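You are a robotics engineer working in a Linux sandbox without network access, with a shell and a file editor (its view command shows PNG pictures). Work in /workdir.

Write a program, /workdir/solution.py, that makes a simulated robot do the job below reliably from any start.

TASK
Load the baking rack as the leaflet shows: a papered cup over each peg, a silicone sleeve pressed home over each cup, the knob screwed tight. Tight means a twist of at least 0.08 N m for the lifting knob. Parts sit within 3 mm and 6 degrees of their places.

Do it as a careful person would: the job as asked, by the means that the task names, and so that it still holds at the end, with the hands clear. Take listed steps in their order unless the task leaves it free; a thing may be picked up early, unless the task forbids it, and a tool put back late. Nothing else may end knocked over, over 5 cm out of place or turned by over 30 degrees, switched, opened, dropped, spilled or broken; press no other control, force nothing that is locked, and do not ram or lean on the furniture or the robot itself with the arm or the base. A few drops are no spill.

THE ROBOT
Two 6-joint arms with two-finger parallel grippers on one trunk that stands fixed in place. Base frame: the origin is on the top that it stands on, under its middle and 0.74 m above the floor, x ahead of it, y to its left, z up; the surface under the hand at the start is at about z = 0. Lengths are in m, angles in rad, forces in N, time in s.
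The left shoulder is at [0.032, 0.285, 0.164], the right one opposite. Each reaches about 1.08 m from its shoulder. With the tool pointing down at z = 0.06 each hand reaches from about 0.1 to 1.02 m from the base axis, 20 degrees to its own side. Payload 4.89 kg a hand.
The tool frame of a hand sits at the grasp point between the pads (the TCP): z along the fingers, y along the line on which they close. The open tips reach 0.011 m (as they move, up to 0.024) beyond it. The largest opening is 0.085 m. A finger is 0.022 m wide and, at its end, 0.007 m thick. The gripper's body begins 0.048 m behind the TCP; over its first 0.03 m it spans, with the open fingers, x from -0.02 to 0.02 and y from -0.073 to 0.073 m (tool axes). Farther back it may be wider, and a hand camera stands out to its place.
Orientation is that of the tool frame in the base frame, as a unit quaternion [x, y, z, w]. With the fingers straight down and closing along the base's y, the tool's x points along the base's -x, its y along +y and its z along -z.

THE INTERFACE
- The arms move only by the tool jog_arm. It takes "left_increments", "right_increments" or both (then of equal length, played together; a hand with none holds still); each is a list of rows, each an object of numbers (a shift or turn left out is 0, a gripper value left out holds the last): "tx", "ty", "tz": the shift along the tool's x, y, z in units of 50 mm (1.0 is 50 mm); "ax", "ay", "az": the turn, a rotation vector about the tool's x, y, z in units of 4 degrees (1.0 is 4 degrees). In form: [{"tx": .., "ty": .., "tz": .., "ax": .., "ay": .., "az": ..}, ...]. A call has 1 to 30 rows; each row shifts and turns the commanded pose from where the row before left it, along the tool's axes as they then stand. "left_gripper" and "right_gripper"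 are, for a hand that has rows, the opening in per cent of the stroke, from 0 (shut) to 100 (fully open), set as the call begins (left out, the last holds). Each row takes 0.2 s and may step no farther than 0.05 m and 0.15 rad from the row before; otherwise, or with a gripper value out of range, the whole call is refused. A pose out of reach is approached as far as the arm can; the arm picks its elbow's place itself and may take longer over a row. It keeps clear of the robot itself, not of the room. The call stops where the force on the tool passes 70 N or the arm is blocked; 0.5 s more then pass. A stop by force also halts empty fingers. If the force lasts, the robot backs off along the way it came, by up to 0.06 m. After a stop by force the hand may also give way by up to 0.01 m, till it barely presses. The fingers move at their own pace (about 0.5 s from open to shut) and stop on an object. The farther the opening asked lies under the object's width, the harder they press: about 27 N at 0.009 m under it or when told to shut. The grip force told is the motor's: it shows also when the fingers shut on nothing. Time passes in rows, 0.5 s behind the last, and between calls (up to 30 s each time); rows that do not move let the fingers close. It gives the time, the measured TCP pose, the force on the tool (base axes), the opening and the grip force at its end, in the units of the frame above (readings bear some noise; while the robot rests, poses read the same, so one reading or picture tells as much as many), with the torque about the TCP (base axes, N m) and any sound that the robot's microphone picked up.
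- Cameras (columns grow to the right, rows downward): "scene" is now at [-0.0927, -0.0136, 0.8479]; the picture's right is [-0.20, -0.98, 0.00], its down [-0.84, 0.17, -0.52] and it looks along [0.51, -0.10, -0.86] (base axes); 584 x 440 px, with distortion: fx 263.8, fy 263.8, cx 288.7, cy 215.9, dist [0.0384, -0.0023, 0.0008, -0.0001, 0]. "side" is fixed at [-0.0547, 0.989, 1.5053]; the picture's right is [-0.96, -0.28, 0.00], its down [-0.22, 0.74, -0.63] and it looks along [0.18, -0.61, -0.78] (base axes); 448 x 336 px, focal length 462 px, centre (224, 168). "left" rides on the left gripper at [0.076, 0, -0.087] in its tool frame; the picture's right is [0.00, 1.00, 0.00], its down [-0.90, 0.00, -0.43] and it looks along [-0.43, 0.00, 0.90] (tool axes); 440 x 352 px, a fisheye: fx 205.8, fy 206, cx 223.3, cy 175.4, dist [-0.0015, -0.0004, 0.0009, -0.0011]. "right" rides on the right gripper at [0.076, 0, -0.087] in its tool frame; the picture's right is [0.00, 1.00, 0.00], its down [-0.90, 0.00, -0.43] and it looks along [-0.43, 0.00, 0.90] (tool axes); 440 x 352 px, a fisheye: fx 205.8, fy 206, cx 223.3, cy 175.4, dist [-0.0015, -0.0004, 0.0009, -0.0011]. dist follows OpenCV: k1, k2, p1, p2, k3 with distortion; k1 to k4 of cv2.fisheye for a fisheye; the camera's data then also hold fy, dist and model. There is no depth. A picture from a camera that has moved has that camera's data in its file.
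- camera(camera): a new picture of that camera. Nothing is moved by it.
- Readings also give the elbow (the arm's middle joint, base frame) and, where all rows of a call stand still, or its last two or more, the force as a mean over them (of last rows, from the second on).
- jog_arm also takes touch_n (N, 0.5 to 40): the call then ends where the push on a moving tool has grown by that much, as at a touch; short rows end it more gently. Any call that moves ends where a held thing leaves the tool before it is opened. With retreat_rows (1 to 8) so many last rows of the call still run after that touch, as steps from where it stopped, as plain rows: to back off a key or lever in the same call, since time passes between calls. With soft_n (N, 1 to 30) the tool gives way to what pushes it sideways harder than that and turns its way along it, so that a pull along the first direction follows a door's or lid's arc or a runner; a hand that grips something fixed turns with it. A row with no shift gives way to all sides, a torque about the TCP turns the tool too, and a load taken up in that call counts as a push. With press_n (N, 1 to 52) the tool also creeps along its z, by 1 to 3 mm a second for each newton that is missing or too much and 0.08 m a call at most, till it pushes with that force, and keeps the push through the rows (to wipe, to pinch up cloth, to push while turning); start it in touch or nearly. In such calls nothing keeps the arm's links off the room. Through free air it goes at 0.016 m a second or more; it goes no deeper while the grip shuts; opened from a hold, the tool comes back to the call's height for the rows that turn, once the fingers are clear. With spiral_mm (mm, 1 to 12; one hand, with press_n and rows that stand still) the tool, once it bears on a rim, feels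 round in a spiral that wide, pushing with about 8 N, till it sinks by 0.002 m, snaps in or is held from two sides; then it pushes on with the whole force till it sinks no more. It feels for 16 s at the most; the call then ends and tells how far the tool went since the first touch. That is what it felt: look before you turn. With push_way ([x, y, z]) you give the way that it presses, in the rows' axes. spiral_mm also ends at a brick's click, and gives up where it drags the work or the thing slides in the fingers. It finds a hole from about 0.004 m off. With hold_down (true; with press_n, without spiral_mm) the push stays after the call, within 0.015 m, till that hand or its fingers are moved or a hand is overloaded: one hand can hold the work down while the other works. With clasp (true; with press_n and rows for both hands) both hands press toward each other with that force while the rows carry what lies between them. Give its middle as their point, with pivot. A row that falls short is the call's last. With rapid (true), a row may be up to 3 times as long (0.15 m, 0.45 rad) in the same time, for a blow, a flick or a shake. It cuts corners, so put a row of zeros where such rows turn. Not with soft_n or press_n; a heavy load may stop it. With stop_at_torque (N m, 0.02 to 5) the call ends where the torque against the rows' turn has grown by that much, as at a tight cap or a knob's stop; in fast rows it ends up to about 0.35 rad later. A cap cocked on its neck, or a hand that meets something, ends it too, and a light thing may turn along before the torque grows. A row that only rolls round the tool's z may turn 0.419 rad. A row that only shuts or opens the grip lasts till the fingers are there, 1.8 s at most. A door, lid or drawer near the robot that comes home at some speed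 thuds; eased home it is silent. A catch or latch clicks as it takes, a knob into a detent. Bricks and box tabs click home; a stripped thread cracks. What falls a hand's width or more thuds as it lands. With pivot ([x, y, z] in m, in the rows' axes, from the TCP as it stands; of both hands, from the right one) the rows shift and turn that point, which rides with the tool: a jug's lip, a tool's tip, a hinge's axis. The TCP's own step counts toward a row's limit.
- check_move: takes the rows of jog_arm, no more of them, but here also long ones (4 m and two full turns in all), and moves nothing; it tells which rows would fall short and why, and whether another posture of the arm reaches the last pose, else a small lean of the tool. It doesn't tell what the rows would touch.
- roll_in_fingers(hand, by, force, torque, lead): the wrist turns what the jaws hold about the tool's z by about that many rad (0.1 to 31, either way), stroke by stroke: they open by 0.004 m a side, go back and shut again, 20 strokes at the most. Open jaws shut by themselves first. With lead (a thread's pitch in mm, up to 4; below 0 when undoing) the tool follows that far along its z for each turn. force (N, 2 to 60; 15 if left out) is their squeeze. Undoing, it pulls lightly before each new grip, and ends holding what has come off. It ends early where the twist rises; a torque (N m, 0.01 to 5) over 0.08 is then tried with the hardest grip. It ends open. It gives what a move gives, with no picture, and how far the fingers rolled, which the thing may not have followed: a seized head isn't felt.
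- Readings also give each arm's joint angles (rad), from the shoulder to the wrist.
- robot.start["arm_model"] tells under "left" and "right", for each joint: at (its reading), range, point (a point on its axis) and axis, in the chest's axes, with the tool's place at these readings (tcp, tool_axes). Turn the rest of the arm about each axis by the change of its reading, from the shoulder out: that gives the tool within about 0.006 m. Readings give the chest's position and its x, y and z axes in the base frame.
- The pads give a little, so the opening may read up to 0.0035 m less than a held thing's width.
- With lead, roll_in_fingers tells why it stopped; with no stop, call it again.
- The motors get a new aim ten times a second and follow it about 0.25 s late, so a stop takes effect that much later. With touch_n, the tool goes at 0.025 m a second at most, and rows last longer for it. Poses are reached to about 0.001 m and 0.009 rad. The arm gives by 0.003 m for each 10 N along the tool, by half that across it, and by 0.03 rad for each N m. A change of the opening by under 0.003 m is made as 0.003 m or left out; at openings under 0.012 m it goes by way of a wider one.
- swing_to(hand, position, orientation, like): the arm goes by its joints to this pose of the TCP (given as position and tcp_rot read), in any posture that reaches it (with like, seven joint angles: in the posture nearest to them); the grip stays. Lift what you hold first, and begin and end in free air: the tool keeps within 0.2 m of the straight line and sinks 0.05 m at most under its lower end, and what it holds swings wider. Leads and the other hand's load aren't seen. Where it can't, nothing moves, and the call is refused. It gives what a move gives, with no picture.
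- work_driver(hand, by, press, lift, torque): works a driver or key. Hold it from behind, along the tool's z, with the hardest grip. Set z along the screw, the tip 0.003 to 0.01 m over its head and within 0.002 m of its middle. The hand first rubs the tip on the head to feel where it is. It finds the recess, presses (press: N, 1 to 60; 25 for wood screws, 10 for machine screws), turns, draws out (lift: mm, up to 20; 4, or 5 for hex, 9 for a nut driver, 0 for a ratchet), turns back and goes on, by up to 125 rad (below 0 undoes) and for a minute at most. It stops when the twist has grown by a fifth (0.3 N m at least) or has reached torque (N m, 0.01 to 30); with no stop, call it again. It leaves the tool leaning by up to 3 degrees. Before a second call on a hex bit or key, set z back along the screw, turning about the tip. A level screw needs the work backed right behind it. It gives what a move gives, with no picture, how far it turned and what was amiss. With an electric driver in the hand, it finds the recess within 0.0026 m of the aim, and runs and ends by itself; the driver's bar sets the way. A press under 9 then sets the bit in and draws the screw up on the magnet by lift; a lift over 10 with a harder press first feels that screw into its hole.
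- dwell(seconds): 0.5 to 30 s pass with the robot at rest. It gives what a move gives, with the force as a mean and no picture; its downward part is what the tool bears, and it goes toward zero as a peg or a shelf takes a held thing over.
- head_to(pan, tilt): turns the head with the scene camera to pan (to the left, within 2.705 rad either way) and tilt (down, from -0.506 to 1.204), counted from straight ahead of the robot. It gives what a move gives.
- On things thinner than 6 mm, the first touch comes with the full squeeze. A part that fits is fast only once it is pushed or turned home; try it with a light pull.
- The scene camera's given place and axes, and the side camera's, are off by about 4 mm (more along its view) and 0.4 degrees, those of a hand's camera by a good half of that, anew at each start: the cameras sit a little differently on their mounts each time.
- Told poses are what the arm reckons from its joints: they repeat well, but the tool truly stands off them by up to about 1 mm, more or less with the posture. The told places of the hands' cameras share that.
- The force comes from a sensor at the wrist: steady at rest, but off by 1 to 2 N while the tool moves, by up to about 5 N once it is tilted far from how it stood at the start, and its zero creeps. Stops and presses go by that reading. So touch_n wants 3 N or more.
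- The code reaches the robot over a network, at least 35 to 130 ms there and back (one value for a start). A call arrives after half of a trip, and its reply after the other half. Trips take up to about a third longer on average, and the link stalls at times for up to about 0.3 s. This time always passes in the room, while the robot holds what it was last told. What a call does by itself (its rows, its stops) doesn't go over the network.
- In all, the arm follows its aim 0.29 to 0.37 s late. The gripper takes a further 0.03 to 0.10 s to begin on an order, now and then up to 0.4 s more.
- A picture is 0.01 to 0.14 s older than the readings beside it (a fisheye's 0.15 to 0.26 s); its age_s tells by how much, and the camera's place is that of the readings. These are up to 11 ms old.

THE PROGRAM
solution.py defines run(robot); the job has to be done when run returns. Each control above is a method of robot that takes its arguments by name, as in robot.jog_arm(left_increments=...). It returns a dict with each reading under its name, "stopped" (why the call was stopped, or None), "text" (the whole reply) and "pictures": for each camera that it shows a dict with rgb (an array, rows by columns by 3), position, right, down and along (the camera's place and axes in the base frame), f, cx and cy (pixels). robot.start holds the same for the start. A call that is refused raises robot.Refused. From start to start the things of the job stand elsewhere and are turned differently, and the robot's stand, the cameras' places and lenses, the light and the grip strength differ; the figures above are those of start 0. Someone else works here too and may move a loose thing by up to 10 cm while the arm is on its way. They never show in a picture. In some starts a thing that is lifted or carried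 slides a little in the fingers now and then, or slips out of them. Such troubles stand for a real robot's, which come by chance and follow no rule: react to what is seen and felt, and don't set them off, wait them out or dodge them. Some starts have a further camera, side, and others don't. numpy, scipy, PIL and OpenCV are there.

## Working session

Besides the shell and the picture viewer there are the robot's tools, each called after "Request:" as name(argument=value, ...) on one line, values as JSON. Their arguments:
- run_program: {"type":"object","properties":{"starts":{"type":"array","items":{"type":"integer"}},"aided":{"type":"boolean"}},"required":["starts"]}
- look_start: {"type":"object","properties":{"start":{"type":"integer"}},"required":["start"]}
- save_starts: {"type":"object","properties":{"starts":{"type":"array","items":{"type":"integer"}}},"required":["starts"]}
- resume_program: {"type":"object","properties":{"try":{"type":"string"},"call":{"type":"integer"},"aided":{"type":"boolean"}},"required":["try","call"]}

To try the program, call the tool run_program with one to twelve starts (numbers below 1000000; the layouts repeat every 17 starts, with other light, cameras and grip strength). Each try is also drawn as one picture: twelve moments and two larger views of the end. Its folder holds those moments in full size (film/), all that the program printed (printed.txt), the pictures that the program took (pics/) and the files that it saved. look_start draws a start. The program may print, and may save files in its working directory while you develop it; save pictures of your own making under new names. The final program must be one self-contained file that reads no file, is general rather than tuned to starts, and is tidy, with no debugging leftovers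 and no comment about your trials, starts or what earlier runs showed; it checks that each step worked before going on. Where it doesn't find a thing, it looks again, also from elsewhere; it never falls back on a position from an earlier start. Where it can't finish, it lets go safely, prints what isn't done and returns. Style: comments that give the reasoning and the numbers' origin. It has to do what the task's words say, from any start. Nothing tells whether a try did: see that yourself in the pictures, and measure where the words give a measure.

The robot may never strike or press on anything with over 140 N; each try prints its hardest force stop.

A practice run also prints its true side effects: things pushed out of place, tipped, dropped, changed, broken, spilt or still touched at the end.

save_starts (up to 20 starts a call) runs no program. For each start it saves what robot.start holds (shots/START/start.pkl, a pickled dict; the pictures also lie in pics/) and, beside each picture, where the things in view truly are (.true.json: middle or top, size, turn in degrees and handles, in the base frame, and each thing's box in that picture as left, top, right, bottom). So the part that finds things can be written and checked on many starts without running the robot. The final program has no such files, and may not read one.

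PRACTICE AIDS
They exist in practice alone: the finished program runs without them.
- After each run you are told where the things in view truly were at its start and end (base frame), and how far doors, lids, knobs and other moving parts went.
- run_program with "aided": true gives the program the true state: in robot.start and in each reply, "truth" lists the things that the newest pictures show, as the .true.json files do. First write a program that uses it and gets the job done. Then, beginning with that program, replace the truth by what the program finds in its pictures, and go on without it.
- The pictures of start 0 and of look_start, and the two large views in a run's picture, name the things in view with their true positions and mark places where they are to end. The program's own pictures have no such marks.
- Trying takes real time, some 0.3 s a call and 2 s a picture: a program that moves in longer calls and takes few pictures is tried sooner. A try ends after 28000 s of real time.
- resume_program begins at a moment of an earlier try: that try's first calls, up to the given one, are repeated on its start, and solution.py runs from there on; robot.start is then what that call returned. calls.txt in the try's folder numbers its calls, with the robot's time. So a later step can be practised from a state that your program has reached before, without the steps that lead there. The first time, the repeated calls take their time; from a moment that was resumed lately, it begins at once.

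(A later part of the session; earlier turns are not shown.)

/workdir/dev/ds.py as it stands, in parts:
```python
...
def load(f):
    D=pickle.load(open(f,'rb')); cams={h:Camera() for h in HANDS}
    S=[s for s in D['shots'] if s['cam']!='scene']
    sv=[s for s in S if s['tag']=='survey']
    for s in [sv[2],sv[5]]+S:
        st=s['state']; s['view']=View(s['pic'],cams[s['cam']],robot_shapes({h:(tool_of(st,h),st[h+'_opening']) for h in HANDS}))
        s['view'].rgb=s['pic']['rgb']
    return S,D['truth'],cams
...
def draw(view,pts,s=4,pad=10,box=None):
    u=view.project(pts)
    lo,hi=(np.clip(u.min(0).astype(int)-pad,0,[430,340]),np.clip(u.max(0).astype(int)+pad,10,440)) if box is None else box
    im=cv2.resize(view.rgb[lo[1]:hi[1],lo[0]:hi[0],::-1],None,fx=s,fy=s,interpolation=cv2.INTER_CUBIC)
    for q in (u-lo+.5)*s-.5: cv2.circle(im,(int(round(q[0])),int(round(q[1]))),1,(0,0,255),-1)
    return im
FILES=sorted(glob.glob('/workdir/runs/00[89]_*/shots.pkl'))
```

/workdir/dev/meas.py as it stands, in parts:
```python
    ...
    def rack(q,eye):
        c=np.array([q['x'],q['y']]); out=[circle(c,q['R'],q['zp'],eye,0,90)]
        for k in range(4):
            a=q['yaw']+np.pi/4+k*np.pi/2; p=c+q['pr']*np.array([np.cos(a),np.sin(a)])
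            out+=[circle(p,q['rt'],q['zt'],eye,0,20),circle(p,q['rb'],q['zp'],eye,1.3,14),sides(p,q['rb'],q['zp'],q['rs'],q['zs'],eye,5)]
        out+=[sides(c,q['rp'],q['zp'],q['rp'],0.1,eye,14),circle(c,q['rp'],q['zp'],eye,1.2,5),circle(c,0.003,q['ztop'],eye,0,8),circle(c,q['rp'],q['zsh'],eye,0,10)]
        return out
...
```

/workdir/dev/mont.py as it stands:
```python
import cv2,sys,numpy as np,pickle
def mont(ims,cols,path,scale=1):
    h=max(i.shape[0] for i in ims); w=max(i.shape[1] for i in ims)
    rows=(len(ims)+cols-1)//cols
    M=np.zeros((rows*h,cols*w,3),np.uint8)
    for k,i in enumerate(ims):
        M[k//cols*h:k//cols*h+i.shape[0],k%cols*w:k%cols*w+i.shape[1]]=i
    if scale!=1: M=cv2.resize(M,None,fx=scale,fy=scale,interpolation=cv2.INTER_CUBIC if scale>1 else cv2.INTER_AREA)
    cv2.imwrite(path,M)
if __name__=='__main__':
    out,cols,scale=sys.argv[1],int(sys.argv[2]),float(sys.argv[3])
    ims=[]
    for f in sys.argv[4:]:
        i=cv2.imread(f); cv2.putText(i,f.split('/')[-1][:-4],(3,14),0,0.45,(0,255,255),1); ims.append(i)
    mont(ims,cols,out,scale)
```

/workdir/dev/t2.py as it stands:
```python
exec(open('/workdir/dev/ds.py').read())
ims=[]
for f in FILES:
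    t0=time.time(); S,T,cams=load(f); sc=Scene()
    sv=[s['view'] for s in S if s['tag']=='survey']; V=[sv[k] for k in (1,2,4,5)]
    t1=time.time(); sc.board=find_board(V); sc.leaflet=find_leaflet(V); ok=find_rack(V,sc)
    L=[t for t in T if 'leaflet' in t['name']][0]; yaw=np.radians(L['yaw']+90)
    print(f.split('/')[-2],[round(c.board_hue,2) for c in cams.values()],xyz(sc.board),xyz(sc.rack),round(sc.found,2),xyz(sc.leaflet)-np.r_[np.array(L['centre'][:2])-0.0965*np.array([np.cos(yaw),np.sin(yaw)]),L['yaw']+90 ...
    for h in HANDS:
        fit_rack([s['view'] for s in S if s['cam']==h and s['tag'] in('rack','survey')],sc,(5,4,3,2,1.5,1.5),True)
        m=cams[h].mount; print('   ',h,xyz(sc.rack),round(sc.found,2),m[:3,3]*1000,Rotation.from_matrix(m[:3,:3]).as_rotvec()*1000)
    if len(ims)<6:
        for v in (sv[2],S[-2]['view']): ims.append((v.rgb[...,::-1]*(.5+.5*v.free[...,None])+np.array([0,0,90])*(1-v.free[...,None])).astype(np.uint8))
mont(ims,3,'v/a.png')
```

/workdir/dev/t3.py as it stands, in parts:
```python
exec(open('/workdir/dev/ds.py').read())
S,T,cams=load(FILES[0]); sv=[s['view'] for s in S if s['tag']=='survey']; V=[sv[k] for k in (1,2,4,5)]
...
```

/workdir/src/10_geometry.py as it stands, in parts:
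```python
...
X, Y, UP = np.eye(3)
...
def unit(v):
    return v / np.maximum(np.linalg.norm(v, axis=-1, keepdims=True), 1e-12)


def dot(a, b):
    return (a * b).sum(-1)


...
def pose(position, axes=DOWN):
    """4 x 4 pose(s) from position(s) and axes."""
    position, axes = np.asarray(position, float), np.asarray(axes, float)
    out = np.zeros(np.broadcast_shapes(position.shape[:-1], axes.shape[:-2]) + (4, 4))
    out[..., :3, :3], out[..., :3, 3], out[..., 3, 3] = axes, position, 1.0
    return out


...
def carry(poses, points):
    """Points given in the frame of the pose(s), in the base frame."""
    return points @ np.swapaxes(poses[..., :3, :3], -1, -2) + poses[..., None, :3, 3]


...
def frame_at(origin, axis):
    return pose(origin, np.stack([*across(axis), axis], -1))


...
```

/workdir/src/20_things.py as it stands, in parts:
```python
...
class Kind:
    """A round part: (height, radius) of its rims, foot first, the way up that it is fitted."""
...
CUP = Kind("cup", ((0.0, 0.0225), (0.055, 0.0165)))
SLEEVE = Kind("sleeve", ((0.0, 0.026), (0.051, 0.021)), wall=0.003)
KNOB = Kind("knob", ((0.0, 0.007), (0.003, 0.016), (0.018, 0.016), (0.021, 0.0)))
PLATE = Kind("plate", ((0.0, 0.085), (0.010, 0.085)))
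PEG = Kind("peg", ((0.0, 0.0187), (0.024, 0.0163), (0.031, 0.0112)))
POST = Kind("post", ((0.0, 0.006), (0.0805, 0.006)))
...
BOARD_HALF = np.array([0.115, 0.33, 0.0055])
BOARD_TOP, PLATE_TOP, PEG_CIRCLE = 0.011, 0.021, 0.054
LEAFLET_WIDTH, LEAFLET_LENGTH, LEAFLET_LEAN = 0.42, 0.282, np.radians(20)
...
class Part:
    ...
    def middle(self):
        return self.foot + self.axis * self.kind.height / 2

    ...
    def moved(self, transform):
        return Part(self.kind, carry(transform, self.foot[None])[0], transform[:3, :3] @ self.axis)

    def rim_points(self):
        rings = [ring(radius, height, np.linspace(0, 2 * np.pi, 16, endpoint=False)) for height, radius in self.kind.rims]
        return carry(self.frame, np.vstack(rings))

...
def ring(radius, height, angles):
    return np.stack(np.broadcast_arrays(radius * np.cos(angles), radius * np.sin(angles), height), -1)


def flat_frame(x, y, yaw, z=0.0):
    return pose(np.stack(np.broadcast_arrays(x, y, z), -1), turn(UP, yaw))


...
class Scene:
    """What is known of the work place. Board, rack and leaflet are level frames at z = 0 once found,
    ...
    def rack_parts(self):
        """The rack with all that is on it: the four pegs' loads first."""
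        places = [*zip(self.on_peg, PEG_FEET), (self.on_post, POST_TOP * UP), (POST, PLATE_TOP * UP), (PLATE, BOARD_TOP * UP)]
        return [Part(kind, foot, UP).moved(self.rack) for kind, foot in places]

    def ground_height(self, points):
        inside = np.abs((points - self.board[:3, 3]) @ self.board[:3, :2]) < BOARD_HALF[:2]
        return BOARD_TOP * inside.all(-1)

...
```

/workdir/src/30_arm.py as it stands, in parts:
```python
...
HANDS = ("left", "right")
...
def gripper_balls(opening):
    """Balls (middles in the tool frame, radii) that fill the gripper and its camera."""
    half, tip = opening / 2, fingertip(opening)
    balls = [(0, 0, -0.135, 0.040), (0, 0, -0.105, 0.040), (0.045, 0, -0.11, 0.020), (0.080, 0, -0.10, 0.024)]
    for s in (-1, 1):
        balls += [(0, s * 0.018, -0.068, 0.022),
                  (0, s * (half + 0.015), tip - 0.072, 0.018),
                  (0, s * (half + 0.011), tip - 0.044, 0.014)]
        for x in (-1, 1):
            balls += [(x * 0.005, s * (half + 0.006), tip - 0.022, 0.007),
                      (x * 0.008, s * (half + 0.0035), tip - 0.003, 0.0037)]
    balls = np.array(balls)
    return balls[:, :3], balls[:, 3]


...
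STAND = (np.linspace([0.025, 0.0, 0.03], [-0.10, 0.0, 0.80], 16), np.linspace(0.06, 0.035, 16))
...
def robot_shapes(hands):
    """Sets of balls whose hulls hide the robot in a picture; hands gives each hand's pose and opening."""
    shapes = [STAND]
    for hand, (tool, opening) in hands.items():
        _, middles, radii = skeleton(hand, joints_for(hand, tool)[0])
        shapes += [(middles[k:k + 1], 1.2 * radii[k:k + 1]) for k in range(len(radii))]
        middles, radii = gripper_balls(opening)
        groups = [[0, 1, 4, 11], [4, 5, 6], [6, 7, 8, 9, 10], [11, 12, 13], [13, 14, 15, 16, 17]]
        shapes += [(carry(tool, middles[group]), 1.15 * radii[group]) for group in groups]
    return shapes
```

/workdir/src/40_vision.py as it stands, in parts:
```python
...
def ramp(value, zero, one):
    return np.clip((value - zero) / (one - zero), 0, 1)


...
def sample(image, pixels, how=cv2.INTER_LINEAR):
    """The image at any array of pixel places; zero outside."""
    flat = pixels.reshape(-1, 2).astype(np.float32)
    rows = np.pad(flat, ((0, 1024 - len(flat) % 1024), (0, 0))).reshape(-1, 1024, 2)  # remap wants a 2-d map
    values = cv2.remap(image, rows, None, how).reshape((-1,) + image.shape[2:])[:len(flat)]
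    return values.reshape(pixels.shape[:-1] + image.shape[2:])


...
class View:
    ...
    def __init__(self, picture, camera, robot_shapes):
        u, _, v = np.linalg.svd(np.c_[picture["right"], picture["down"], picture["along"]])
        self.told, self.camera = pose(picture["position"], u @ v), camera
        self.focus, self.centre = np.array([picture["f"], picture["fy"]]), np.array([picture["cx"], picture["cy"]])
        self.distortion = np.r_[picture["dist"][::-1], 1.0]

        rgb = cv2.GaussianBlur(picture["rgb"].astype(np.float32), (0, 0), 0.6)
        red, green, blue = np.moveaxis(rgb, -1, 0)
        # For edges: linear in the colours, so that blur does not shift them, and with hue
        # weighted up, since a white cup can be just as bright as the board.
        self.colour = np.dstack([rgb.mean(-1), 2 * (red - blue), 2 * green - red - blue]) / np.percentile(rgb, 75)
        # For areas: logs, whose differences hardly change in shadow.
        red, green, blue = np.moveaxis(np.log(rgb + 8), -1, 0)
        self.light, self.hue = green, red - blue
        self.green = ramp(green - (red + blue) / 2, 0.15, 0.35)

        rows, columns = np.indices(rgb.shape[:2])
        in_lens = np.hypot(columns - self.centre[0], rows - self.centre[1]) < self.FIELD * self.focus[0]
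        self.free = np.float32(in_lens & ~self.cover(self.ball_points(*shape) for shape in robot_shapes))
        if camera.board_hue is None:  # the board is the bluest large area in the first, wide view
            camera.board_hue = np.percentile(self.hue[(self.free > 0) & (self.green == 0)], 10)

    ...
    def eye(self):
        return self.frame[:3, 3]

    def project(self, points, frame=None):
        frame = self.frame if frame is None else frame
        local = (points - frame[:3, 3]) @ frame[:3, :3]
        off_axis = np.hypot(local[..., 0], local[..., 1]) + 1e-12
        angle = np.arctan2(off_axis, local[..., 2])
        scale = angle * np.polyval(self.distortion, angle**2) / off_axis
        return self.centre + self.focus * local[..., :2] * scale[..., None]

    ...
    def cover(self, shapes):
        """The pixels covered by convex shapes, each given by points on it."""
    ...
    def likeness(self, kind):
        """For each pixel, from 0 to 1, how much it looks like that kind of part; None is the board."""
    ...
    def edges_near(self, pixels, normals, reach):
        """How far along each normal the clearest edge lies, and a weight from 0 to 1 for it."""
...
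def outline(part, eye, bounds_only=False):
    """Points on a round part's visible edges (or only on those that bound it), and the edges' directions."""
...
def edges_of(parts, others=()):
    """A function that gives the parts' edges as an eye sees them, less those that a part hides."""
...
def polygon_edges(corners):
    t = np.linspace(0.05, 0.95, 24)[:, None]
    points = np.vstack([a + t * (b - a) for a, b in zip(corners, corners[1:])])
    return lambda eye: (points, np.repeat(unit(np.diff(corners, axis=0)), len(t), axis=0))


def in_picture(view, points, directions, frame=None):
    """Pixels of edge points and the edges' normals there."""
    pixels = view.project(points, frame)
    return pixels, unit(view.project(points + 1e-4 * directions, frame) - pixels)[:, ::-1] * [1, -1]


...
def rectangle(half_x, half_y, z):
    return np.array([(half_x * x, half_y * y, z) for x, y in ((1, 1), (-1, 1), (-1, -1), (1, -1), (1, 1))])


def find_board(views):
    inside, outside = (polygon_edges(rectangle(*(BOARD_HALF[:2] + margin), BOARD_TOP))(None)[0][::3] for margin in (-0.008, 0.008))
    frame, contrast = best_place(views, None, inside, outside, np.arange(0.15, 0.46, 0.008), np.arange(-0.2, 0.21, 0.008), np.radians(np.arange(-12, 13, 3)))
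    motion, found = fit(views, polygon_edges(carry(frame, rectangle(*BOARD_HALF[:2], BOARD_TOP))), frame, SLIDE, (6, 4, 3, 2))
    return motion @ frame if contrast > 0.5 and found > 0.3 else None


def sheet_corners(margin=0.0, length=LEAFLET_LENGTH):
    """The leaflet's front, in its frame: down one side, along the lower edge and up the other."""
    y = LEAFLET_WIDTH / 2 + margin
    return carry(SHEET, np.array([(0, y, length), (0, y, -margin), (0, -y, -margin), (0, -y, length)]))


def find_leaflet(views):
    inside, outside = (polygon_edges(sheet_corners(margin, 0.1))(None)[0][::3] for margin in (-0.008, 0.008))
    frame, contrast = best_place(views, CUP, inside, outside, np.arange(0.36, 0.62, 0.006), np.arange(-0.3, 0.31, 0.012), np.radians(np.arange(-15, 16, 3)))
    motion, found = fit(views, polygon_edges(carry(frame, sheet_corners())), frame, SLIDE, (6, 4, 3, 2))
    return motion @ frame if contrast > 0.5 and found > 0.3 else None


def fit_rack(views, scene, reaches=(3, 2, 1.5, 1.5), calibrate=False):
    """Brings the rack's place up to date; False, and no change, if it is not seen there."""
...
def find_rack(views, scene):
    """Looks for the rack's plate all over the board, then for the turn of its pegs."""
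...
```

View /workdir/v/a.png

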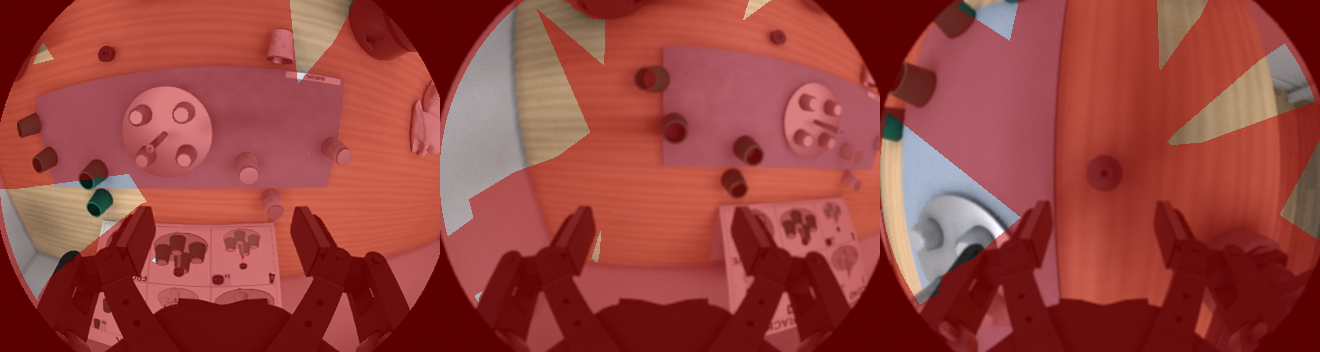

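```bash
cd /workdir && python - <<'E'
s=open('src/40_vision.py').read()
s=s.replace("np.polyval(self.distortion, angle**2)","np.polyval(self.distortion, np.minimum(angle, 1.2) ** 2)")
open('src/40_vision.py','w').write(s)
s=open('src/30_arm.py').read()
s=s.replace("    shapes = [STAND]\n","    shapes = [(STAND[0][k:k + 2], STAND[1][k:k + 2]) for k in range(len(STAND[1]) - 1)]\n")
open('src/30_arm.py','w').write(s)
E
python dev/t2.py
```

```text
008_start9 [np.float32(-0.17), np.float32(-0.18)] [ 0.3101 -0.0006 -0.1702] [ 0.3091 -0.0027 -0.0091] 0.52 [ 0.0039 -0.0023 -0.1944] 1.1 2.0
    left [0.31   0.0002 0.056 ] 0.78 [-0.1023  0.0466 -1.4527] [-4.7148  4.4579 -2.5418]
    right [ 0.3106 -0.0009 -0.1527] 0.74 [ 1.0414  0.8244 -1.5216] [ 0.2529 -1.5018 -3.7858]
009_start11 [np.float32(0.02), np.float32(-0.1)] [ 0.2568 -0.051   0.0373] [ 0.2578 -0.0496 -0.0337] 0.48 [-0.0028 -0.0028  0.3171] 1.2 2.0
    left [ 0.259  -0.05    0.0999] 0.7 [-3.4872  1.3512 -4.9804] [-7.9316  1.6022  1.6625]
    right [ 0.2597 -0.0508 -0.056 ] 0.81 [ 0.7091  0.4079 -5.155 ] [-8.5814 -3.4528 -0.3016]
009_start13 [np.float32(-0.15), np.float32(-0.16)] [ 0.3063  0.0996 -0.0048] [ 0.3064  0.0999 -0.4552] 0.46 [-0.0002  0.0021 -0.2964] 0.9 1.8
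    left [ 0.3104  0.0992 -0.2194] 0.76 [ 0.225   0.7769 -6.4421] [-5.7337  4.5321  3.982 ]
    right [0.3095 0.1013 0.0963] 0.71 [ 1.1541  1.0124 -1.5399] [-8.6122 -0.1342 -0.158 ]
009_start15 [np.float32(0.02), np.float32(-0.08)] [ 0.3078 -0.     -0.3242] [ 0.3073  0.0016 -0.886 ] 0.39 [-0.      0.0053 -1.2001] 1.0 1.7
    left [ 0.3105 -0.0005  0.2034] 0.7 [-3.4528 -0.7667 -0.6585] [ 0.9127 12.9409 -3.3246]
    right [ 0.3092  0.0005 -0.1755] 0.7 [-1.484   1.8173 -3.0161] [-3.2052 -3.447   4.2767]
009_start16 [np.float32(-0.18), np.float32(-0.29)] [0.3101 0.0982 0.0822] [0.3101 0.0981 0.0103] 0.72 [ 0.0036 -0.0007 -0.0354] 1.0 1.7
    left [0.3097 0.1002 0.0659] 0.82 [-0.696  -0.4194 -3.7944] [-3.2477  6.745  -0.2193]
    right [ 0.3104  0.0991 -0.0878] 0.84 [ 1.8326  0.1652 -1.4947] [ 0.947  -1.9812  1.9751]
009_start2 [np.float32(-0.14), np.float32(-0.12)] [ 0.3066 -0.005   0.0677] [ 0.3064 -0.0055 -0.1064] 0.46 [-0.0009  0.0015 -0.3544] 1.0 1.8
    left [0.3105 0.0002 0.0082] 0.67 [1.2551 2.6347 1.3691] [-2.9438  4.9099 -1.8762]
    right [0.3096 0.0001 0.0287] 0.75 [ 1.8055  2.3772 -7.5458] [-0.6015  3.0844  0.9721]
009_start3 [np.float32(-0.03), np.float32(-0.14)] [ 0.2589  0.0972 -0.6549] [ 0.2595  0.1013 -0.473 ] 0.36 [ 0.0008  0.0005 -0.2559] 0.9 1.9
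    left [ 0.2602  0.0999 -0.0809] 0.78 [-2.4084 -0.1126 -4.2621] [-4.0803  1.2694 -0.4833]
    right [ 0.2589  0.0992 -0.0824] 0.71 [ 3.0939  2.7918 -0.9693] [-3.2837 -2.3563  1.6424]
009_start6 [np.float32(-0.06), np.float32(-0.03)] [ 0.2597  0.0001 -0.1819] [ 0.2599 -0.0005 -0.0246] 0.65 [ 0.0024 -0.0034  0.0711] 0.9 2.4
    left [ 0.2599 -0.0008  0.0769] 0.8 [-0.8163 -0.597  -5.7801] [-2.8192  5.6038 -5.3596]
    right [ 0.2608  0.0009 -0.0614] 0.83 [ 2.7789 -1.1674 -1.1213] [-8.0776 -2.0443 -0.6399]
009_start7 [np.float32(0.01), np.float32(-0.05)] [0.3108 0.0001 0.1012] [ 0.3107 -0.0021 -0.0334] 0.54 [ 0.0035 -0.003   0.1652] 0.9 1.9
    left [ 0.3105 -0.0005  0.0979] 0.69 [-1.0019 -1.6988 -0.7608] [-2.5788  5.6721 -1.2403]
    right [0.3104 0.0016 0.1622] 0.66 [ 0.4189 -0.3467 -4.9691] [-4.6047 -1.7147 -0.3153]
```

View /workdir/v/a.png

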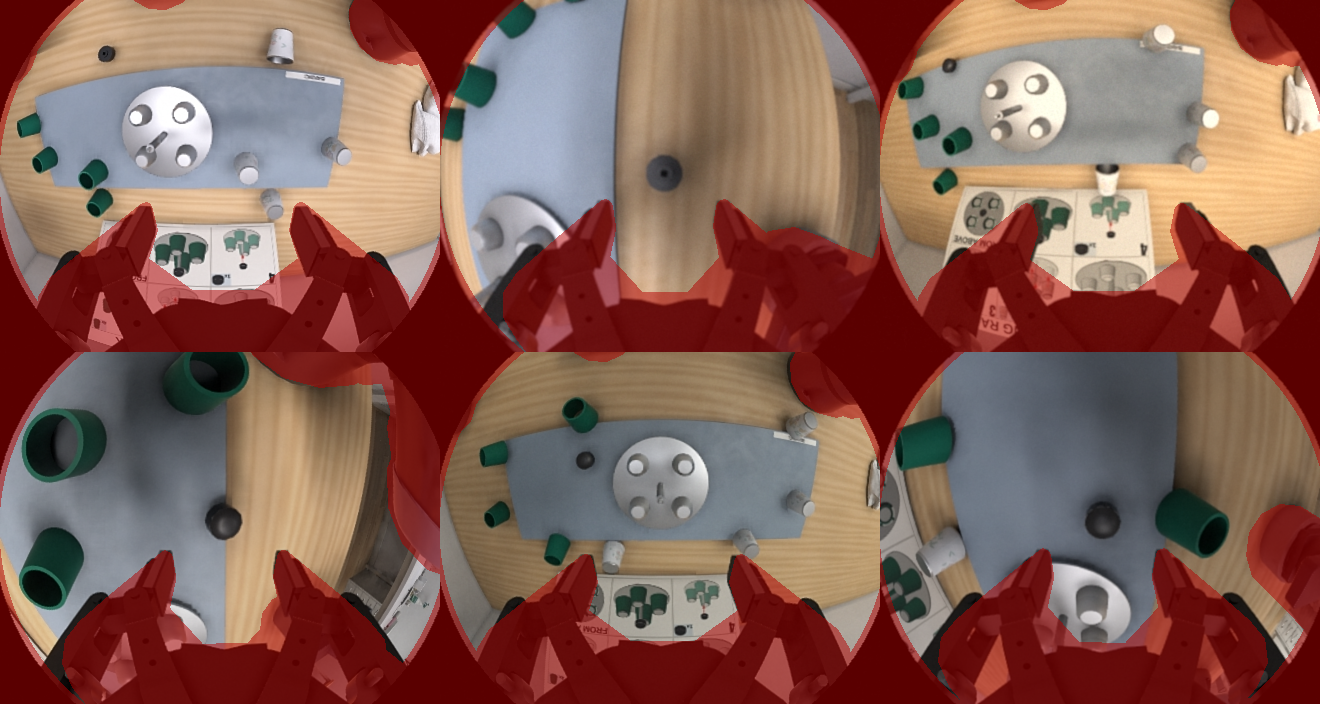

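```bash
cd /workdir && python - <<'E'
s=open('src/30_arm.py').read()
s=s.replace("""                  (0, s * (half + 0.015), tip - 0.072, 0.018),
                  (0, s * (half + 0.011), tip - 0.044, 0.014)]""","""                  (0, s * (0.052 + 0.15 * half), tip - 0.090, 0.015),
                  (0, s * (0.034 + 0.55 * half), tip - 0.069, 0.017),
                  (0, s * (half + 0.016), tip - 0.047, 0.016)]""")
s=s.replace("groups = [[0, 1, 4, 11], [4, 5, 6], [6, 7, 8, 9, 10], [11, 12, 13], [13, 14, 15, 16, 17]]",
"groups = [np.r_[0, 1, 4, 12], np.r_[4:8], np.r_[7:12], np.r_[12:16], np.r_[15:20]]  # body, then links and tip of each finger")
open('src/30_arm.py','w').write(s)
s=open('src/40_vision.py').read()
s=s.replace('''self.focus, self.centre = np.array([picture["f"], picture["fy"]]), np.array([picture["cx"], picture["cy"]])''',
'''self.focus = np.array([picture["f"], picture["fy"]])
        self.centre = np.array([picture["cx"], picture["cy"]]) - 0.5  # told from the first pixel's corner''')
open('src/40_vision.py','w').write(s)
E
cat > dev/t4.py <<'E'
exec(open('/workdir/dev/ds.py').read())
import collections
R=collections.defaultdict(list); M=[]; ims=[]
for f in FILES:
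    S,T,cams=load(f); sc=Scene()
    b=[t for t in T if 'rack'==t['name'].split()[-1]]
    sc.rack=flat_frame(*(b[0]['centre'][:2] if b else (.26,-.05)),0.)
    for h in HANDS:
        V=[s['view'] for s in S if s['cam']==h and s['tag'] in('rack','survey')]
        fit_rack(V,sc,(6,5,4,3,2,1.5,1.5),True)
        m=cams[h].mount; M.append(np.r_[m[:3,3]*1000,Rotation.from_matrix(m[:3,:3]).as_rotvec()*1000])
        for vi,v in enumerate(V):
            P=sc.rack_parts()
            for p in P:
                pts,d=edges_of([p],P)(v.eye); u,n=in_picture(v,pts,d); ok=sample(v.free,u)>.99
                if not ok.any(): continue
                pts,u,n=pts[ok],u[ok],n[ok]
                o,w=v.edges_near(u,n,2)
                rad=unit((pts-p.foot)*[1,1,0]); jr=dot(v.project(pts+.001*rad)-u,n); jz=dot(v.project(pts+.001*UP)-u,n); jc=dot(v.project(pts+.001*unit((p.foot-sc.rack[:3,3])*[1,1,0]))-u,n)
                for q,a in zip(pts,np.c_[o,w,jr,jz,jc]):
                    z=q[2]-p.foot[2]; key=[h_ for h_,_ in p.kind.rims if abs(h_-z)<1e-5]
                    R[(p.kind.name,key[0] if key else -1)].append(a)
            if vi==4 and len(ims)<3 and h=='left': ims.append(draw(v,edges_of(P)(v.eye)[0],4,4))
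M=np.array(M); print(M[::2].mean(0),M[1::2].mean(0),M.std(0))
for k,a in sorted(R.items()):
    a=np.array(a); x=np.zeros(3)
    for _ in range(10):
        w=a[:,1]/(1+((a[:,0]-a[:,2:]@x)/.4)**2); x=np.linalg.solve(a[:,2:].T@(w[:,None]*a[:,2:])+np.eye(3)*2,a[:,2:].T@(w*a[:,0]))
    print(k,len(a),'dr dz dc',x,'w',w.mean().round(2))
mont(ims,3,'v/a.png')
E
python dev/t4.py
```

```text
[-1.134   0.0659 -2.9796 -1.5347  2.6864 -0.9464] [ 1.1789  0.6963 -3.0223 -2.2292 -3.4783 -0.6714] [1.8467 1.22   2.3657 2.9979 4.0014 2.3103]
('peg', -1) 6177 dr dz dc [ 0.0264 -0.8544  0.0426] w 0.59
('peg', 0.0) 8053 dr dz dc [-0.138   0.1695  0.0073] w 0.61
('peg', 0.024) 12898 dr dz dc [ 0.3831 -1.369   0.1254] w 0.31
('peg', 0.031) 9033 dr dz dc [-0.0167 -0.0593  0.1414] w 0.63
('plate', -1) 207 dr dz dc [-0.8641  0.      0.1949] w 0.71
('plate', 0.0) 2606 dr dz dc [-1.9217  2.04    0.2664] w 0.43
('plate', 0.01) 15924 dr dz dc [-0.2476  0.3916 -0.0363] w 0.61
('post', -1) 5040 dr dz dc [-0.1465 -0.0017  0.001 ] w 0.57
('post', 0.0) 630 dr dz dc [-0.4867  0.1796 -0.0858] w 0.52
('post', 0.0805) 1223 dr dz dc [-0.0075  0.2783  0.1017] w 0.39
('stud', -1) 504 dr dz dc [-0.077  -0.0001 -0.0057] w 0.41
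('stud', 0.0) 378 dr dz dc [-0.2621 -0.0741  0.0262] w 0.37
('stud', 0.0095) 630 dr dz dc [-0.344  -0.5643  0.2883] w 0.28
```

View /workdir/v/a.png

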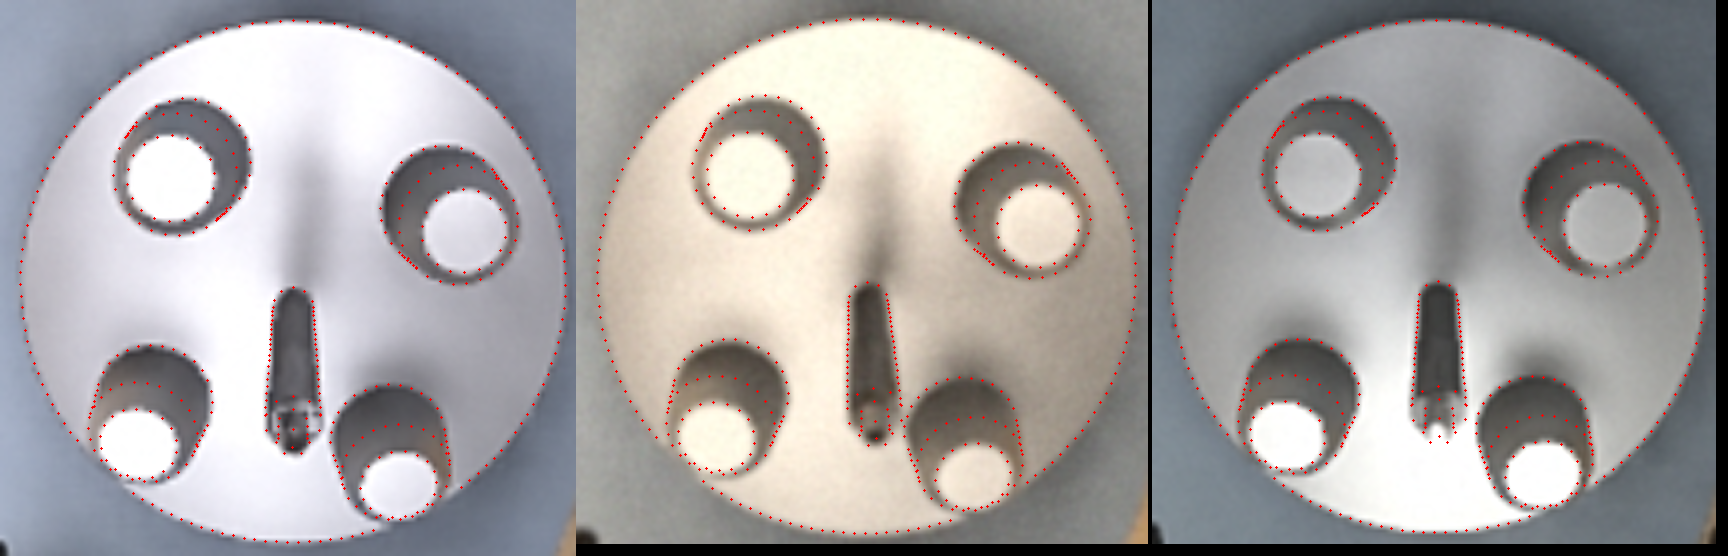

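```bash
cd /workdir && cat > dev/t5.py <<'E'
exec(open('/workdir/dev/ds.py').read())
import collections
R=collections.defaultdict(list); M=[]; ims=[]
for f in FILES:
    S,T,cams=load(f); sc=Scene()
    b=[t for t in T if 'rack'==t['name'].split()[-1]]
    sc.rack=flat_frame(*(b[0]['centre'][:2] if b else (.26,-.05)),0.); B=sc.rack.copy()
    for h in HANDS:
        V=[s['view'] for s in S if s['cam']==h]
        def be(eye):
            P=carry(B,rectangle(*BOARD_HALF[:2],BOARD_TOP)); p,d=polygon_edges(P)(eye); out=np.cross(d,UP); p=p.copy(); p[dot(out,eye-p)>0,2]=0
            return p,d
        mo,fd=fit(V,be,B,SLIDE,(6,5,4,3,2,1.5,1.5),True)
        m=cams[h].mount; M.append(np.r_[m[:3,3]*1000,Rotation.from_matrix(m[:3,:3]).as_rotvec()*1000,fd])
        V=[s['view'] for s in S if s['cam']==h and s['tag'] in('rack','survey')]
        fit_rack(V,sc,(4,3,2,1.5))
        for vi,v in enumerate(V):
            P=sc.rack_parts()
            for p in P:
                pts,d=edges_of([p],P)(v.eye); u,n=in_picture(v,pts,d); ok=sample(v.free,u)>.99
                if not ok.any(): continue
                pts,u,n=pts[ok],u[ok],n[ok]
                o,w=v.edges_near(u,n,2.5)
                rad=unit((pts-p.foot)*[1,1,0]); jr=dot(v.project(pts+.001*rad)-u,n); jz=dot(v.project(pts+.001*UP)-u,n); jc=dot(v.project(pts+.001*unit((p.foot-sc.rack[:3,3])*[1,1,0]))-u,n)
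                for q,a in zip(pts,np.c_[o,w,jr,jz,jc]):
                    z=q[2]-p.foot[2]; key=[h_ for h_,_ in p.kind.rims if abs(h_-z)<1e-5]
                    R[(p.kind.name,key[0] if key else -1)].append(a)
M=np.array(M); print(M[::2].mean(0),M[1::2].mean(0),M.std(0)); print(M.round(1)[:8])
for k,a in sorted(R.items()):
    a=np.array(a); x=np.zeros(3)
    for _ in range(30):
        w=a[:,1]/(1+((a[:,0]-a[:,2:]@x)/.6)**2); x=np.linalg.solve(a[:,2:].T@(w[:,None]*a[:,2:])+np.eye(3)*2,a[:,2:].T@(w*a[:,0]))
    print(k,len(a),'dr dz dc',x,'w',w.mean().round(2))
E
python dev/t5.py
```

```text
[-1.0255  0.1465 -1.3925  0.115   0.4517 -0.7535  0.7896] [ 1.387   0.7628 -1.4326 -0.445  -3.3869 -0.6833  0.7547] [1.9094 1.2179 2.3033 2.0433 2.9866 2.0472 0.0646]
[[-0.1  0.1  0.1 -0.9  0.2 -1.8  0.8]
 [ 0.6  0.3  0.1  1.7 -1.3 -4.8  0.7]
 [-3.6  1.8 -3.2 -2.9 -1.7  1.5  0.8]
 [ 0.8  0.4 -3.6 -4.3 -5.5 -1.7  0.9]
 [ 0.5  1.  -5.1 -0.8 -0.4  2.3  0.7]
 [ 1.9  1.5  0.  -2.8 -3.8 -0.3  0.6]
 [-3.7 -1.4  1.   2.2  6.  -0.3  0.8]
 [-1.   1.6 -1.  -0.8 -5.5  1.7  0.8]]
('peg', -1) 6177 dr dz dc [-0.0458 -1.2508 -0.1134] w 0.65
('peg', 0.0) 8047 dr dz dc [-0.2278 -0.3865 -0.1855] w 0.68
('peg', 0.024) 12881 dr dz dc [ 0.4133 -2.1755 -0.0328] w 0.37
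('peg', 0.031) 9032 dr dz dc [-0.0695 -0.5845 -0.1023] w 0.7
('plate', -1) 208 dr dz dc [-1.035  -0.      0.2296] w 0.76
('plate', 0.0) 2602 dr dz dc [-2.0242  3.9878  0.2344] w 0.71
('plate', 0.01) 15919 dr dz dc [-0.5498 -0.2131 -0.0026] w 0.7
('post', -1) 5040 dr dz dc [-0.1852 -0.0021 -0.0161] w 0.63
('post', 0.0) 630 dr dz dc [-0.4697 -0.0366 -0.0619] w 0.61
('post', 0.0805) 1222 dr dz dc [-0.0012  0.0285  0.1213] w 0.45
('stud', -1) 504 dr dz dc [-0.0055  0.      0.0359] w 0.45
('stud', 0.0) 378 dr dz dc [-0.2712 -0.3778  0.0574] w 0.44
('stud', 0.0095) 630 dr dz dc [-0.7728 -0.3578  0.3415] w 0.37
```

```bash
cd /workdir && python - <<'E'
s=open('src/20_things.py').read()
s=s.replace('PLATE = Kind("plate", ((0.0, 0.085), (0.010, 0.085)))','PLATE = Kind("plate", ((0.0, 0.0844), (0.007, 0.0844)))')
s=s.replace('((0.0, 0.0187), (0.024, 0.0163), (0.031, 0.0112))','((0.0, 0.0185), (0.022, 0.0166), (0.0305, 0.0111))')
s=s.replace("0.011, 0.021, 0.054","0.011, 0.021, 0.0538")
s=s.replace("(PLATE, BOARD_TOP * UP)]","(PLATE, (PLATE_TOP - PLATE.height) * UP)]")
open('src/20_things.py','w').write(s)
E
cat > src/45_parts.py <<'E'


# ------------------------------------------------------------------ finding the loose parts

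def leaning(tilt, count):
    angles = np.linspace(0, 2 * np.pi, count, endpoint=False)
    return list(ring(np.sin(np.radians(tilt)), np.cos(np.radians(tilt)), angles))


# The ways a part can come to rest: on an end, on the board's edge, propped against something, or on
# its side (the taper adds 6 degrees). The knob's outline is much the same either way up.
CONE_AXES = [UP, -UP] + leaning(18, 8) + leaning(40, 8) + leaning(65, 12) + leaning(96, 16) + leaning(160, 6)
REST_AXES = {CUP: CONE_AXES, SLEEVE: CONE_AXES, KNOB: [UP] + leaning(25, 8) + leaning(55, 8) + leaning(90, 12)[:6]}
SEARCH_AREA = (np.arange(0.02, 0.64, 0.005), np.arange(-0.53, 0.56, 0.005))


class Sighting:
    """Some views, with maps of how much each pixel looks like one kind of part. Pixels are left
    out where the leaflet (with its drawings of parts) or the rack could be mistaken for it."""

    def __init__(self, views, scene, kind):
        self.views, self.scene, self.kind = views, scene, kind
        sheet = carry(scene.leaflet, sheet_corners(0.004))
        strips = np.linspace(sheet[:2], sheet[:1:-1], 9)  # narrow, as the lens bends straight edges
        shapes = [np.linspace(*np.swapaxes(strips[k:k + 2], 0, 1), 8).reshape(-1, 3) for k in range(8)]
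        shapes += [part.rim_points() for part in scene.rack_parts() if kind is CUP or part.kind is not PLATE]
        self.maps = []
        for view in views:
            known = view.free * ~view.cover(shapes)
            self.maps.append(np.float32(np.dstack([view.likeness(kind) * known, known])))

    def spots(self, count):
        """The likeliest places: where a compact patch looks like the part in all views at once."""
        x, y = np.meshgrid(*SEARCH_AREA, indexing="ij")
        points = np.stack([x, y, 0 * x + BOARD_TOP / 2 + self.kind.height / 2], -1)
        like, known = np.moveaxis(sum(sample(image, view.project(points)) for view, image in zip(self.views, self.maps)), -1, 0)
        agreed = (like / (known + 0.3)) ** 2
        blob = ndimage.gaussian_filter(agreed, 2) - ndimage.gaussian_filter(agreed, 6)
        peaks = (blob == ndimage.maximum_filter(blob, 7)) & (blob > 0.06)
        return points[peaks][np.argsort(-blob[peaks])[:count]]

    def contrast(self, part, middles=None):
        """How well the part's outline parts like pixels from unlike ones (1 at best), with its middle
        at each of the middles, and how much of the outline could be judged (1 for a whole one)."""
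        middles = part.middle[None] if middles is None else middles
        gain = judged = 0
        for view, image in zip(self.views, self.maps):
            pixels, normals = in_picture(view, *outline(part, view.eye, bounds_only=True))
            pixels -= view.project(part.middle)
            outward = normals * np.sign(dot(normals, pixels))[:, None] * max(1.5, 0.12 * np.linalg.norm(pixels, axis=1).mean())
            pixels = pixels + view.project(middles)[:, None]
            inner, outer = sample(image, pixels - outward), sample(image, pixels + outward)
            gain = gain + (inner[..., 0] * outer[..., 1] - outer[..., 0] * inner[..., 1]).mean(1)
            judged = judged + (inner[..., 1] * outer[..., 1]).mean(1)
        return gain / (judged + 0.1), judged

    def hole(self, part, end):
        """How much darker (log) the middle of the knob's foot (end -1) or top (1) is than the face round it."""
        face, darker = part.middle + end * part.axis * KNOB.height / 2, []
        for view in self.views:
            facing, pixel = end * unit(view.eye - face) @ part.axis, view.project(face)
            if facing > 0.45 and sample(view.free, pixel) > 0.99:
                around = carry(frame_at(face, part.axis), ring(0.006, 0.0, np.arange(12) * np.pi / 6))
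                near = sample(view.light, pixel + ring(1.0, 0.0, np.arange(6))[:, :2]).min()
                darker.append((np.linalg.norm(view.eye - face), np.percentile(sample(view.light, view.project(around)), 25) - near))
        return min(darker)[1] if darker else None

    def refined(self, part, reaches=(3, 2, 1.5, 1.5)):
        """The part fitted to the edges, and a score up to 1 for it."""
        others = self.scene.rack_parts()
        motion, found = fit(self.views, edges_of([part], others), frame_at(part.middle, part.axis), ANY_WAY, reaches)
        part = part.moved(motion)
        rim = part.rim_points()
        afloat = abs((rim[:, 2] - self.scene.ground_height(rim)).min())
        return part, (found + self.contrast(part)[0][0]) / 2 - 0.2 * ramp(afloat, 0.004, 0.012)

    def best_at(self, spot):
        """Tries all the ways to rest round a spot and fits the best few."""
        steps = np.arange(-0.015, 0.016, 0.003)
        places = spot * [1, 1, 0] + np.array([(x, y, 0) for x in steps for y in steps])
        guesses = []
        for axis in REST_AXES[self.kind]:
            part = Part(self.kind, -axis * self.kind.height / 2, axis)
            rim = part.rim_points()
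            middles = places + (self.scene.ground_height(places[:, None] + rim) - rim[:, 2]).max(1)[:, None] * UP
            contrast, _ = self.contrast(part.moved(pose(spot, np.eye(3))), middles)
            guesses.append((contrast.max(), part.moved(pose(middles[contrast.argmax()], np.eye(3)))))
        guesses.sort(key=lambda guess: -guess[0])
        if guesses[0][0] < 0.3:
            return guesses[0][1], 0.0
        return max((self.refined(part) for _, part in guesses[:4]), key=lambda result: result[1])


def find_parts(views, scene, wanted):
    found = []
    for kind, count in wanted.items():
        sighting = Sighting(views, scene, kind)
        found += [sighting.best_at(spot) for spot in sighting.spots(count + 4)]
    return found
E
cat > dev/t6.py <<'E'
exec(open('/workdir/dev/ds.py').read())
import os
def prep(f):
    S,T,cams=load(f); sc=Scene()
    sv=[s['view'] for s in S if s['tag']=='survey']; V=[sv[k] for k in (1,2,4,5)]
    sc.board=find_board(V); sc.leaflet=find_leaflet(V); find_rack(V,sc)
    for h in HANDS: fit_rack([s['view'] for s in S if s['cam']==h and s['tag'] in('rack','survey')],sc,(5,4,3,2,1.5,1.5),True)
    sc.board=find_board(V); sc.leaflet=find_leaflet(V)
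    return S,T,sc,V
def match(p,T):
    c=[t for t in T if t['name'].endswith(p.kind.name)]
    t=min(c,key=lambda t:np.linalg.norm(t['centre']-p.middle)); return t,(p.middle-t['centre'])*1000
if __name__=='__main__':
  for f in FILES:
    S,T,sc,V=prep(f); t0=time.time()
    R=find_parts(V,sc,{SLEEVE:4,CUP:4,KNOB:1}); print(f.split('/')[-2],round(time.time()-t0,1))
    for k in (SLEEVE,CUP,KNOB):
        o=[]
        for p,s in R:
            if p.kind is not k: continue
            t,e=match(p,T)
            o.append(f"{s:.2f} e{np.linalg.norm(e):.0f} {np.degrees(p.tilt):.0f}/{t['tilt']}" if np.linalg.norm(e)<20 else f"({s:.2f} {p.middle[0]:.2f},{p.middle[1]:.2f})" if s else '-')
        print('  ',k.name,' | '.join(o))
E
python dev/t6.py
```

```text
008_start9 4.3
   sleeve 0.55 e2 3/0 | 0.63 e3 18/17 | 0.62 e2 2/0 | 0.63 e3 3/0 | 0.63 e3 18/17
   cup 0.69 e3 2/0 | 0.81 e3 2/0 | 0.73 e3 1/0 | 0.66 e3 98/96 | (0.34 0.23,0.57) | - | (0.47 0.64,0.21) | (0.54 0.63,-0.19)
   knob 0.77 e5 8/180 | (0.48 0.19,0.20) | - | - | (0.22 0.11,-0.37)
009_start11 5.6
   sleeve 0.64 e3 2/0 | 0.75 e3 1/0 | 0.65 e2 1/0 | 0.68 e3 0/0 | 0.70 e2 1/0 | 0.69 e2 1/0
   cup 0.64 e2 97/96 | 0.78 e3 1/0 | 0.65 e1 0/0 | 0.77 e3 1/0 | (0.50 0.55,-0.22) | - | (0.38 0.49,0.18) | (0.37 0.17,0.53)
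   knob 0.82 e5 6/0 | (0.48 0.14,0.56) | (0.46 0.52,0.17) | (0.46 0.62,0.15) | (0.47 0.38,0.11)
009_start13 4.4
   sleeve 0.74 e2 25/22 | 0.66 e1 20/18 | 0.67 e3 22/22 | 0.64 e1 1/0
   cup 0.69 e1 3/0 | 0.68 e2 12/15 | 0.65 e1 2/0 | 0.68 e3 17/19 | - | (0.33 0.55,-0.54) | (0.48 0.63,-0.15) | -
   knob 0.72 e1 17/0 | (0.42 0.18,0.33) | (0.37 0.41,0.25) | (0.29 0.32,0.36) | (0.46 0.12,0.37)
009_start15 4.6
   sleeve 0.58 e4 17/15 | 0.60 e7 3/0 | 0.46 e2 9/0 | 0.56 e6 5/0 | 0.62 e5 2/0 | 0.51 e6 2/0
   cup 0.67 e3 2/0 | 0.74 e4 3/0 | 0.67 e4 98/96 | 0.73 e2 1/0 | (0.52 0.63,-0.17) | (0.35 0.22,0.57) | (0.48 0.62,0.23) | (0.29 0.22,0.27)
   knob 0.65 e4 25/22 | (0.52 0.18,0.24) | - | - | -
009_start16 4.0
   sleeve 0.70 e2 2/0 | 0.79 e1 16/14 | 0.80 e3 2/0 | 0.79 e3 3/0 | 0.80 e2 0/0
   cup 0.80 e2 1/0 | 0.84 e2 13/16 | 0.75 e2 96/96 | 0.84 e3 0/0 | (0.31 0.22,0.36) | (0.30 0.22,0.34) | - | -
   knob 0.85 e4 7/0 | (0.42 0.44,0.28) | - | (0.43 0.52,-0.09) | -
009_start2 4.2
   sleeve 0.64 e2 3/0 | 0.66 e4 2/0 | 0.63 e2 1/0 | 0.66 e4 1/0 | 0.61 e2 0/0 | 0.58 e3 2/0
   cup 0.66 e2 2/0 | 0.64 e5 1/0 | 0.63 e3 59/62 | 0.67 e5 5/0 | (0.42 0.63,0.25) | - | - | (0.31 0.19,0.23)
   knob 0.64 e2 53/26 | (0.39 0.45,0.25) | - | - | -
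009_start3 4.3
   sleeve 0.64 e2 2/0 | 0.66 e3 3/0 | 0.60 e2 2/0 | 0.63 e2 3/0 | 0.51 e9 18/0 | 0.64 e2 3/0
   cup 0.70 e1 1/0 | 0.66 e1 2/0 | 0.69 e2 95/96 | 0.66 e1 1/0 | - | - | (0.48 0.15,0.38) | (0.35 0.48,-0.06)
   knob 0.77 e5 8/0 | (0.31 0.60,0.03) | - | (0.41 0.14,0.28) | (0.58 0.13,0.40)
009_start6 4.7
   sleeve 0.82 e1 20/17 | 0.83 e2 15/13 | 0.74 e1 2/0 | 0.82 e2 14/13 | 0.79 e2 3/0 | 0.79 e1 1/0
   cup 0.78 e1 1/0 | 0.83 e2 12/15 | 0.78 e1 1/0 | 0.64 e4 101/96 | (0.48 0.59,0.18) | (0.54 0.59,-0.21) | (0.38 0.18,0.57) | (0.44 0.53,0.18)
   knob 0.82 e3 6/0 | (0.53 0.14,0.19) | (0.42 0.18,0.56) | (0.44 0.14,0.19) | -
009_start7 4.0
   sleeve 0.60 e4 23/23 | 0.58 e5 2/0 | 0.60 e4 3/0 | 0.62 e4 2/0 | 0.62 e5 2/0
   cup 0.60 e2 6/0 | 0.69 e2 3/0 | 0.42 e4 165/0 | 0.62 e7 13/0 | - | (0.53 0.60,0.16) | - | -
   knob 0.67 e3 8/0 | (0.47 0.23,0.55) | (0.33 0.21,0.32) | (0.50 0.12,-0.38) | -
```

```bash
cd /workdir && cat > dev/t7.py <<'E'
__name__='x'; exec(open('/workdir/dev/t6.py').read())
ims=[]
for f in [f for f in FILES if 'start7' in f]:
    S,T,sc,V=prep(f)
    R=[r for r in find_parts(V,sc,{SLEEVE:1,CUP:1,KNOB:0}) if r[1]>.4]
    for v in V:
        ims.append(draw(v,np.vstack([outline(p,v.eye)[0] for p,s in R]),2,box=(np.array([0,0]),np.array([440,240]))))
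    sg=Sighting(V,sc,CUP)
    for m in sg.maps[1:3]: ims.append(cv2.resize(np.dstack([m[:240,:,0]*255,m[:240,:,0]*255,255-m[:240,:,1]*255]).astype(np.uint8),None,fx=2,fy=2))
mont(ims,2,'v/a.png')
E
python dev/t7.py
```

```text
(no output)
```

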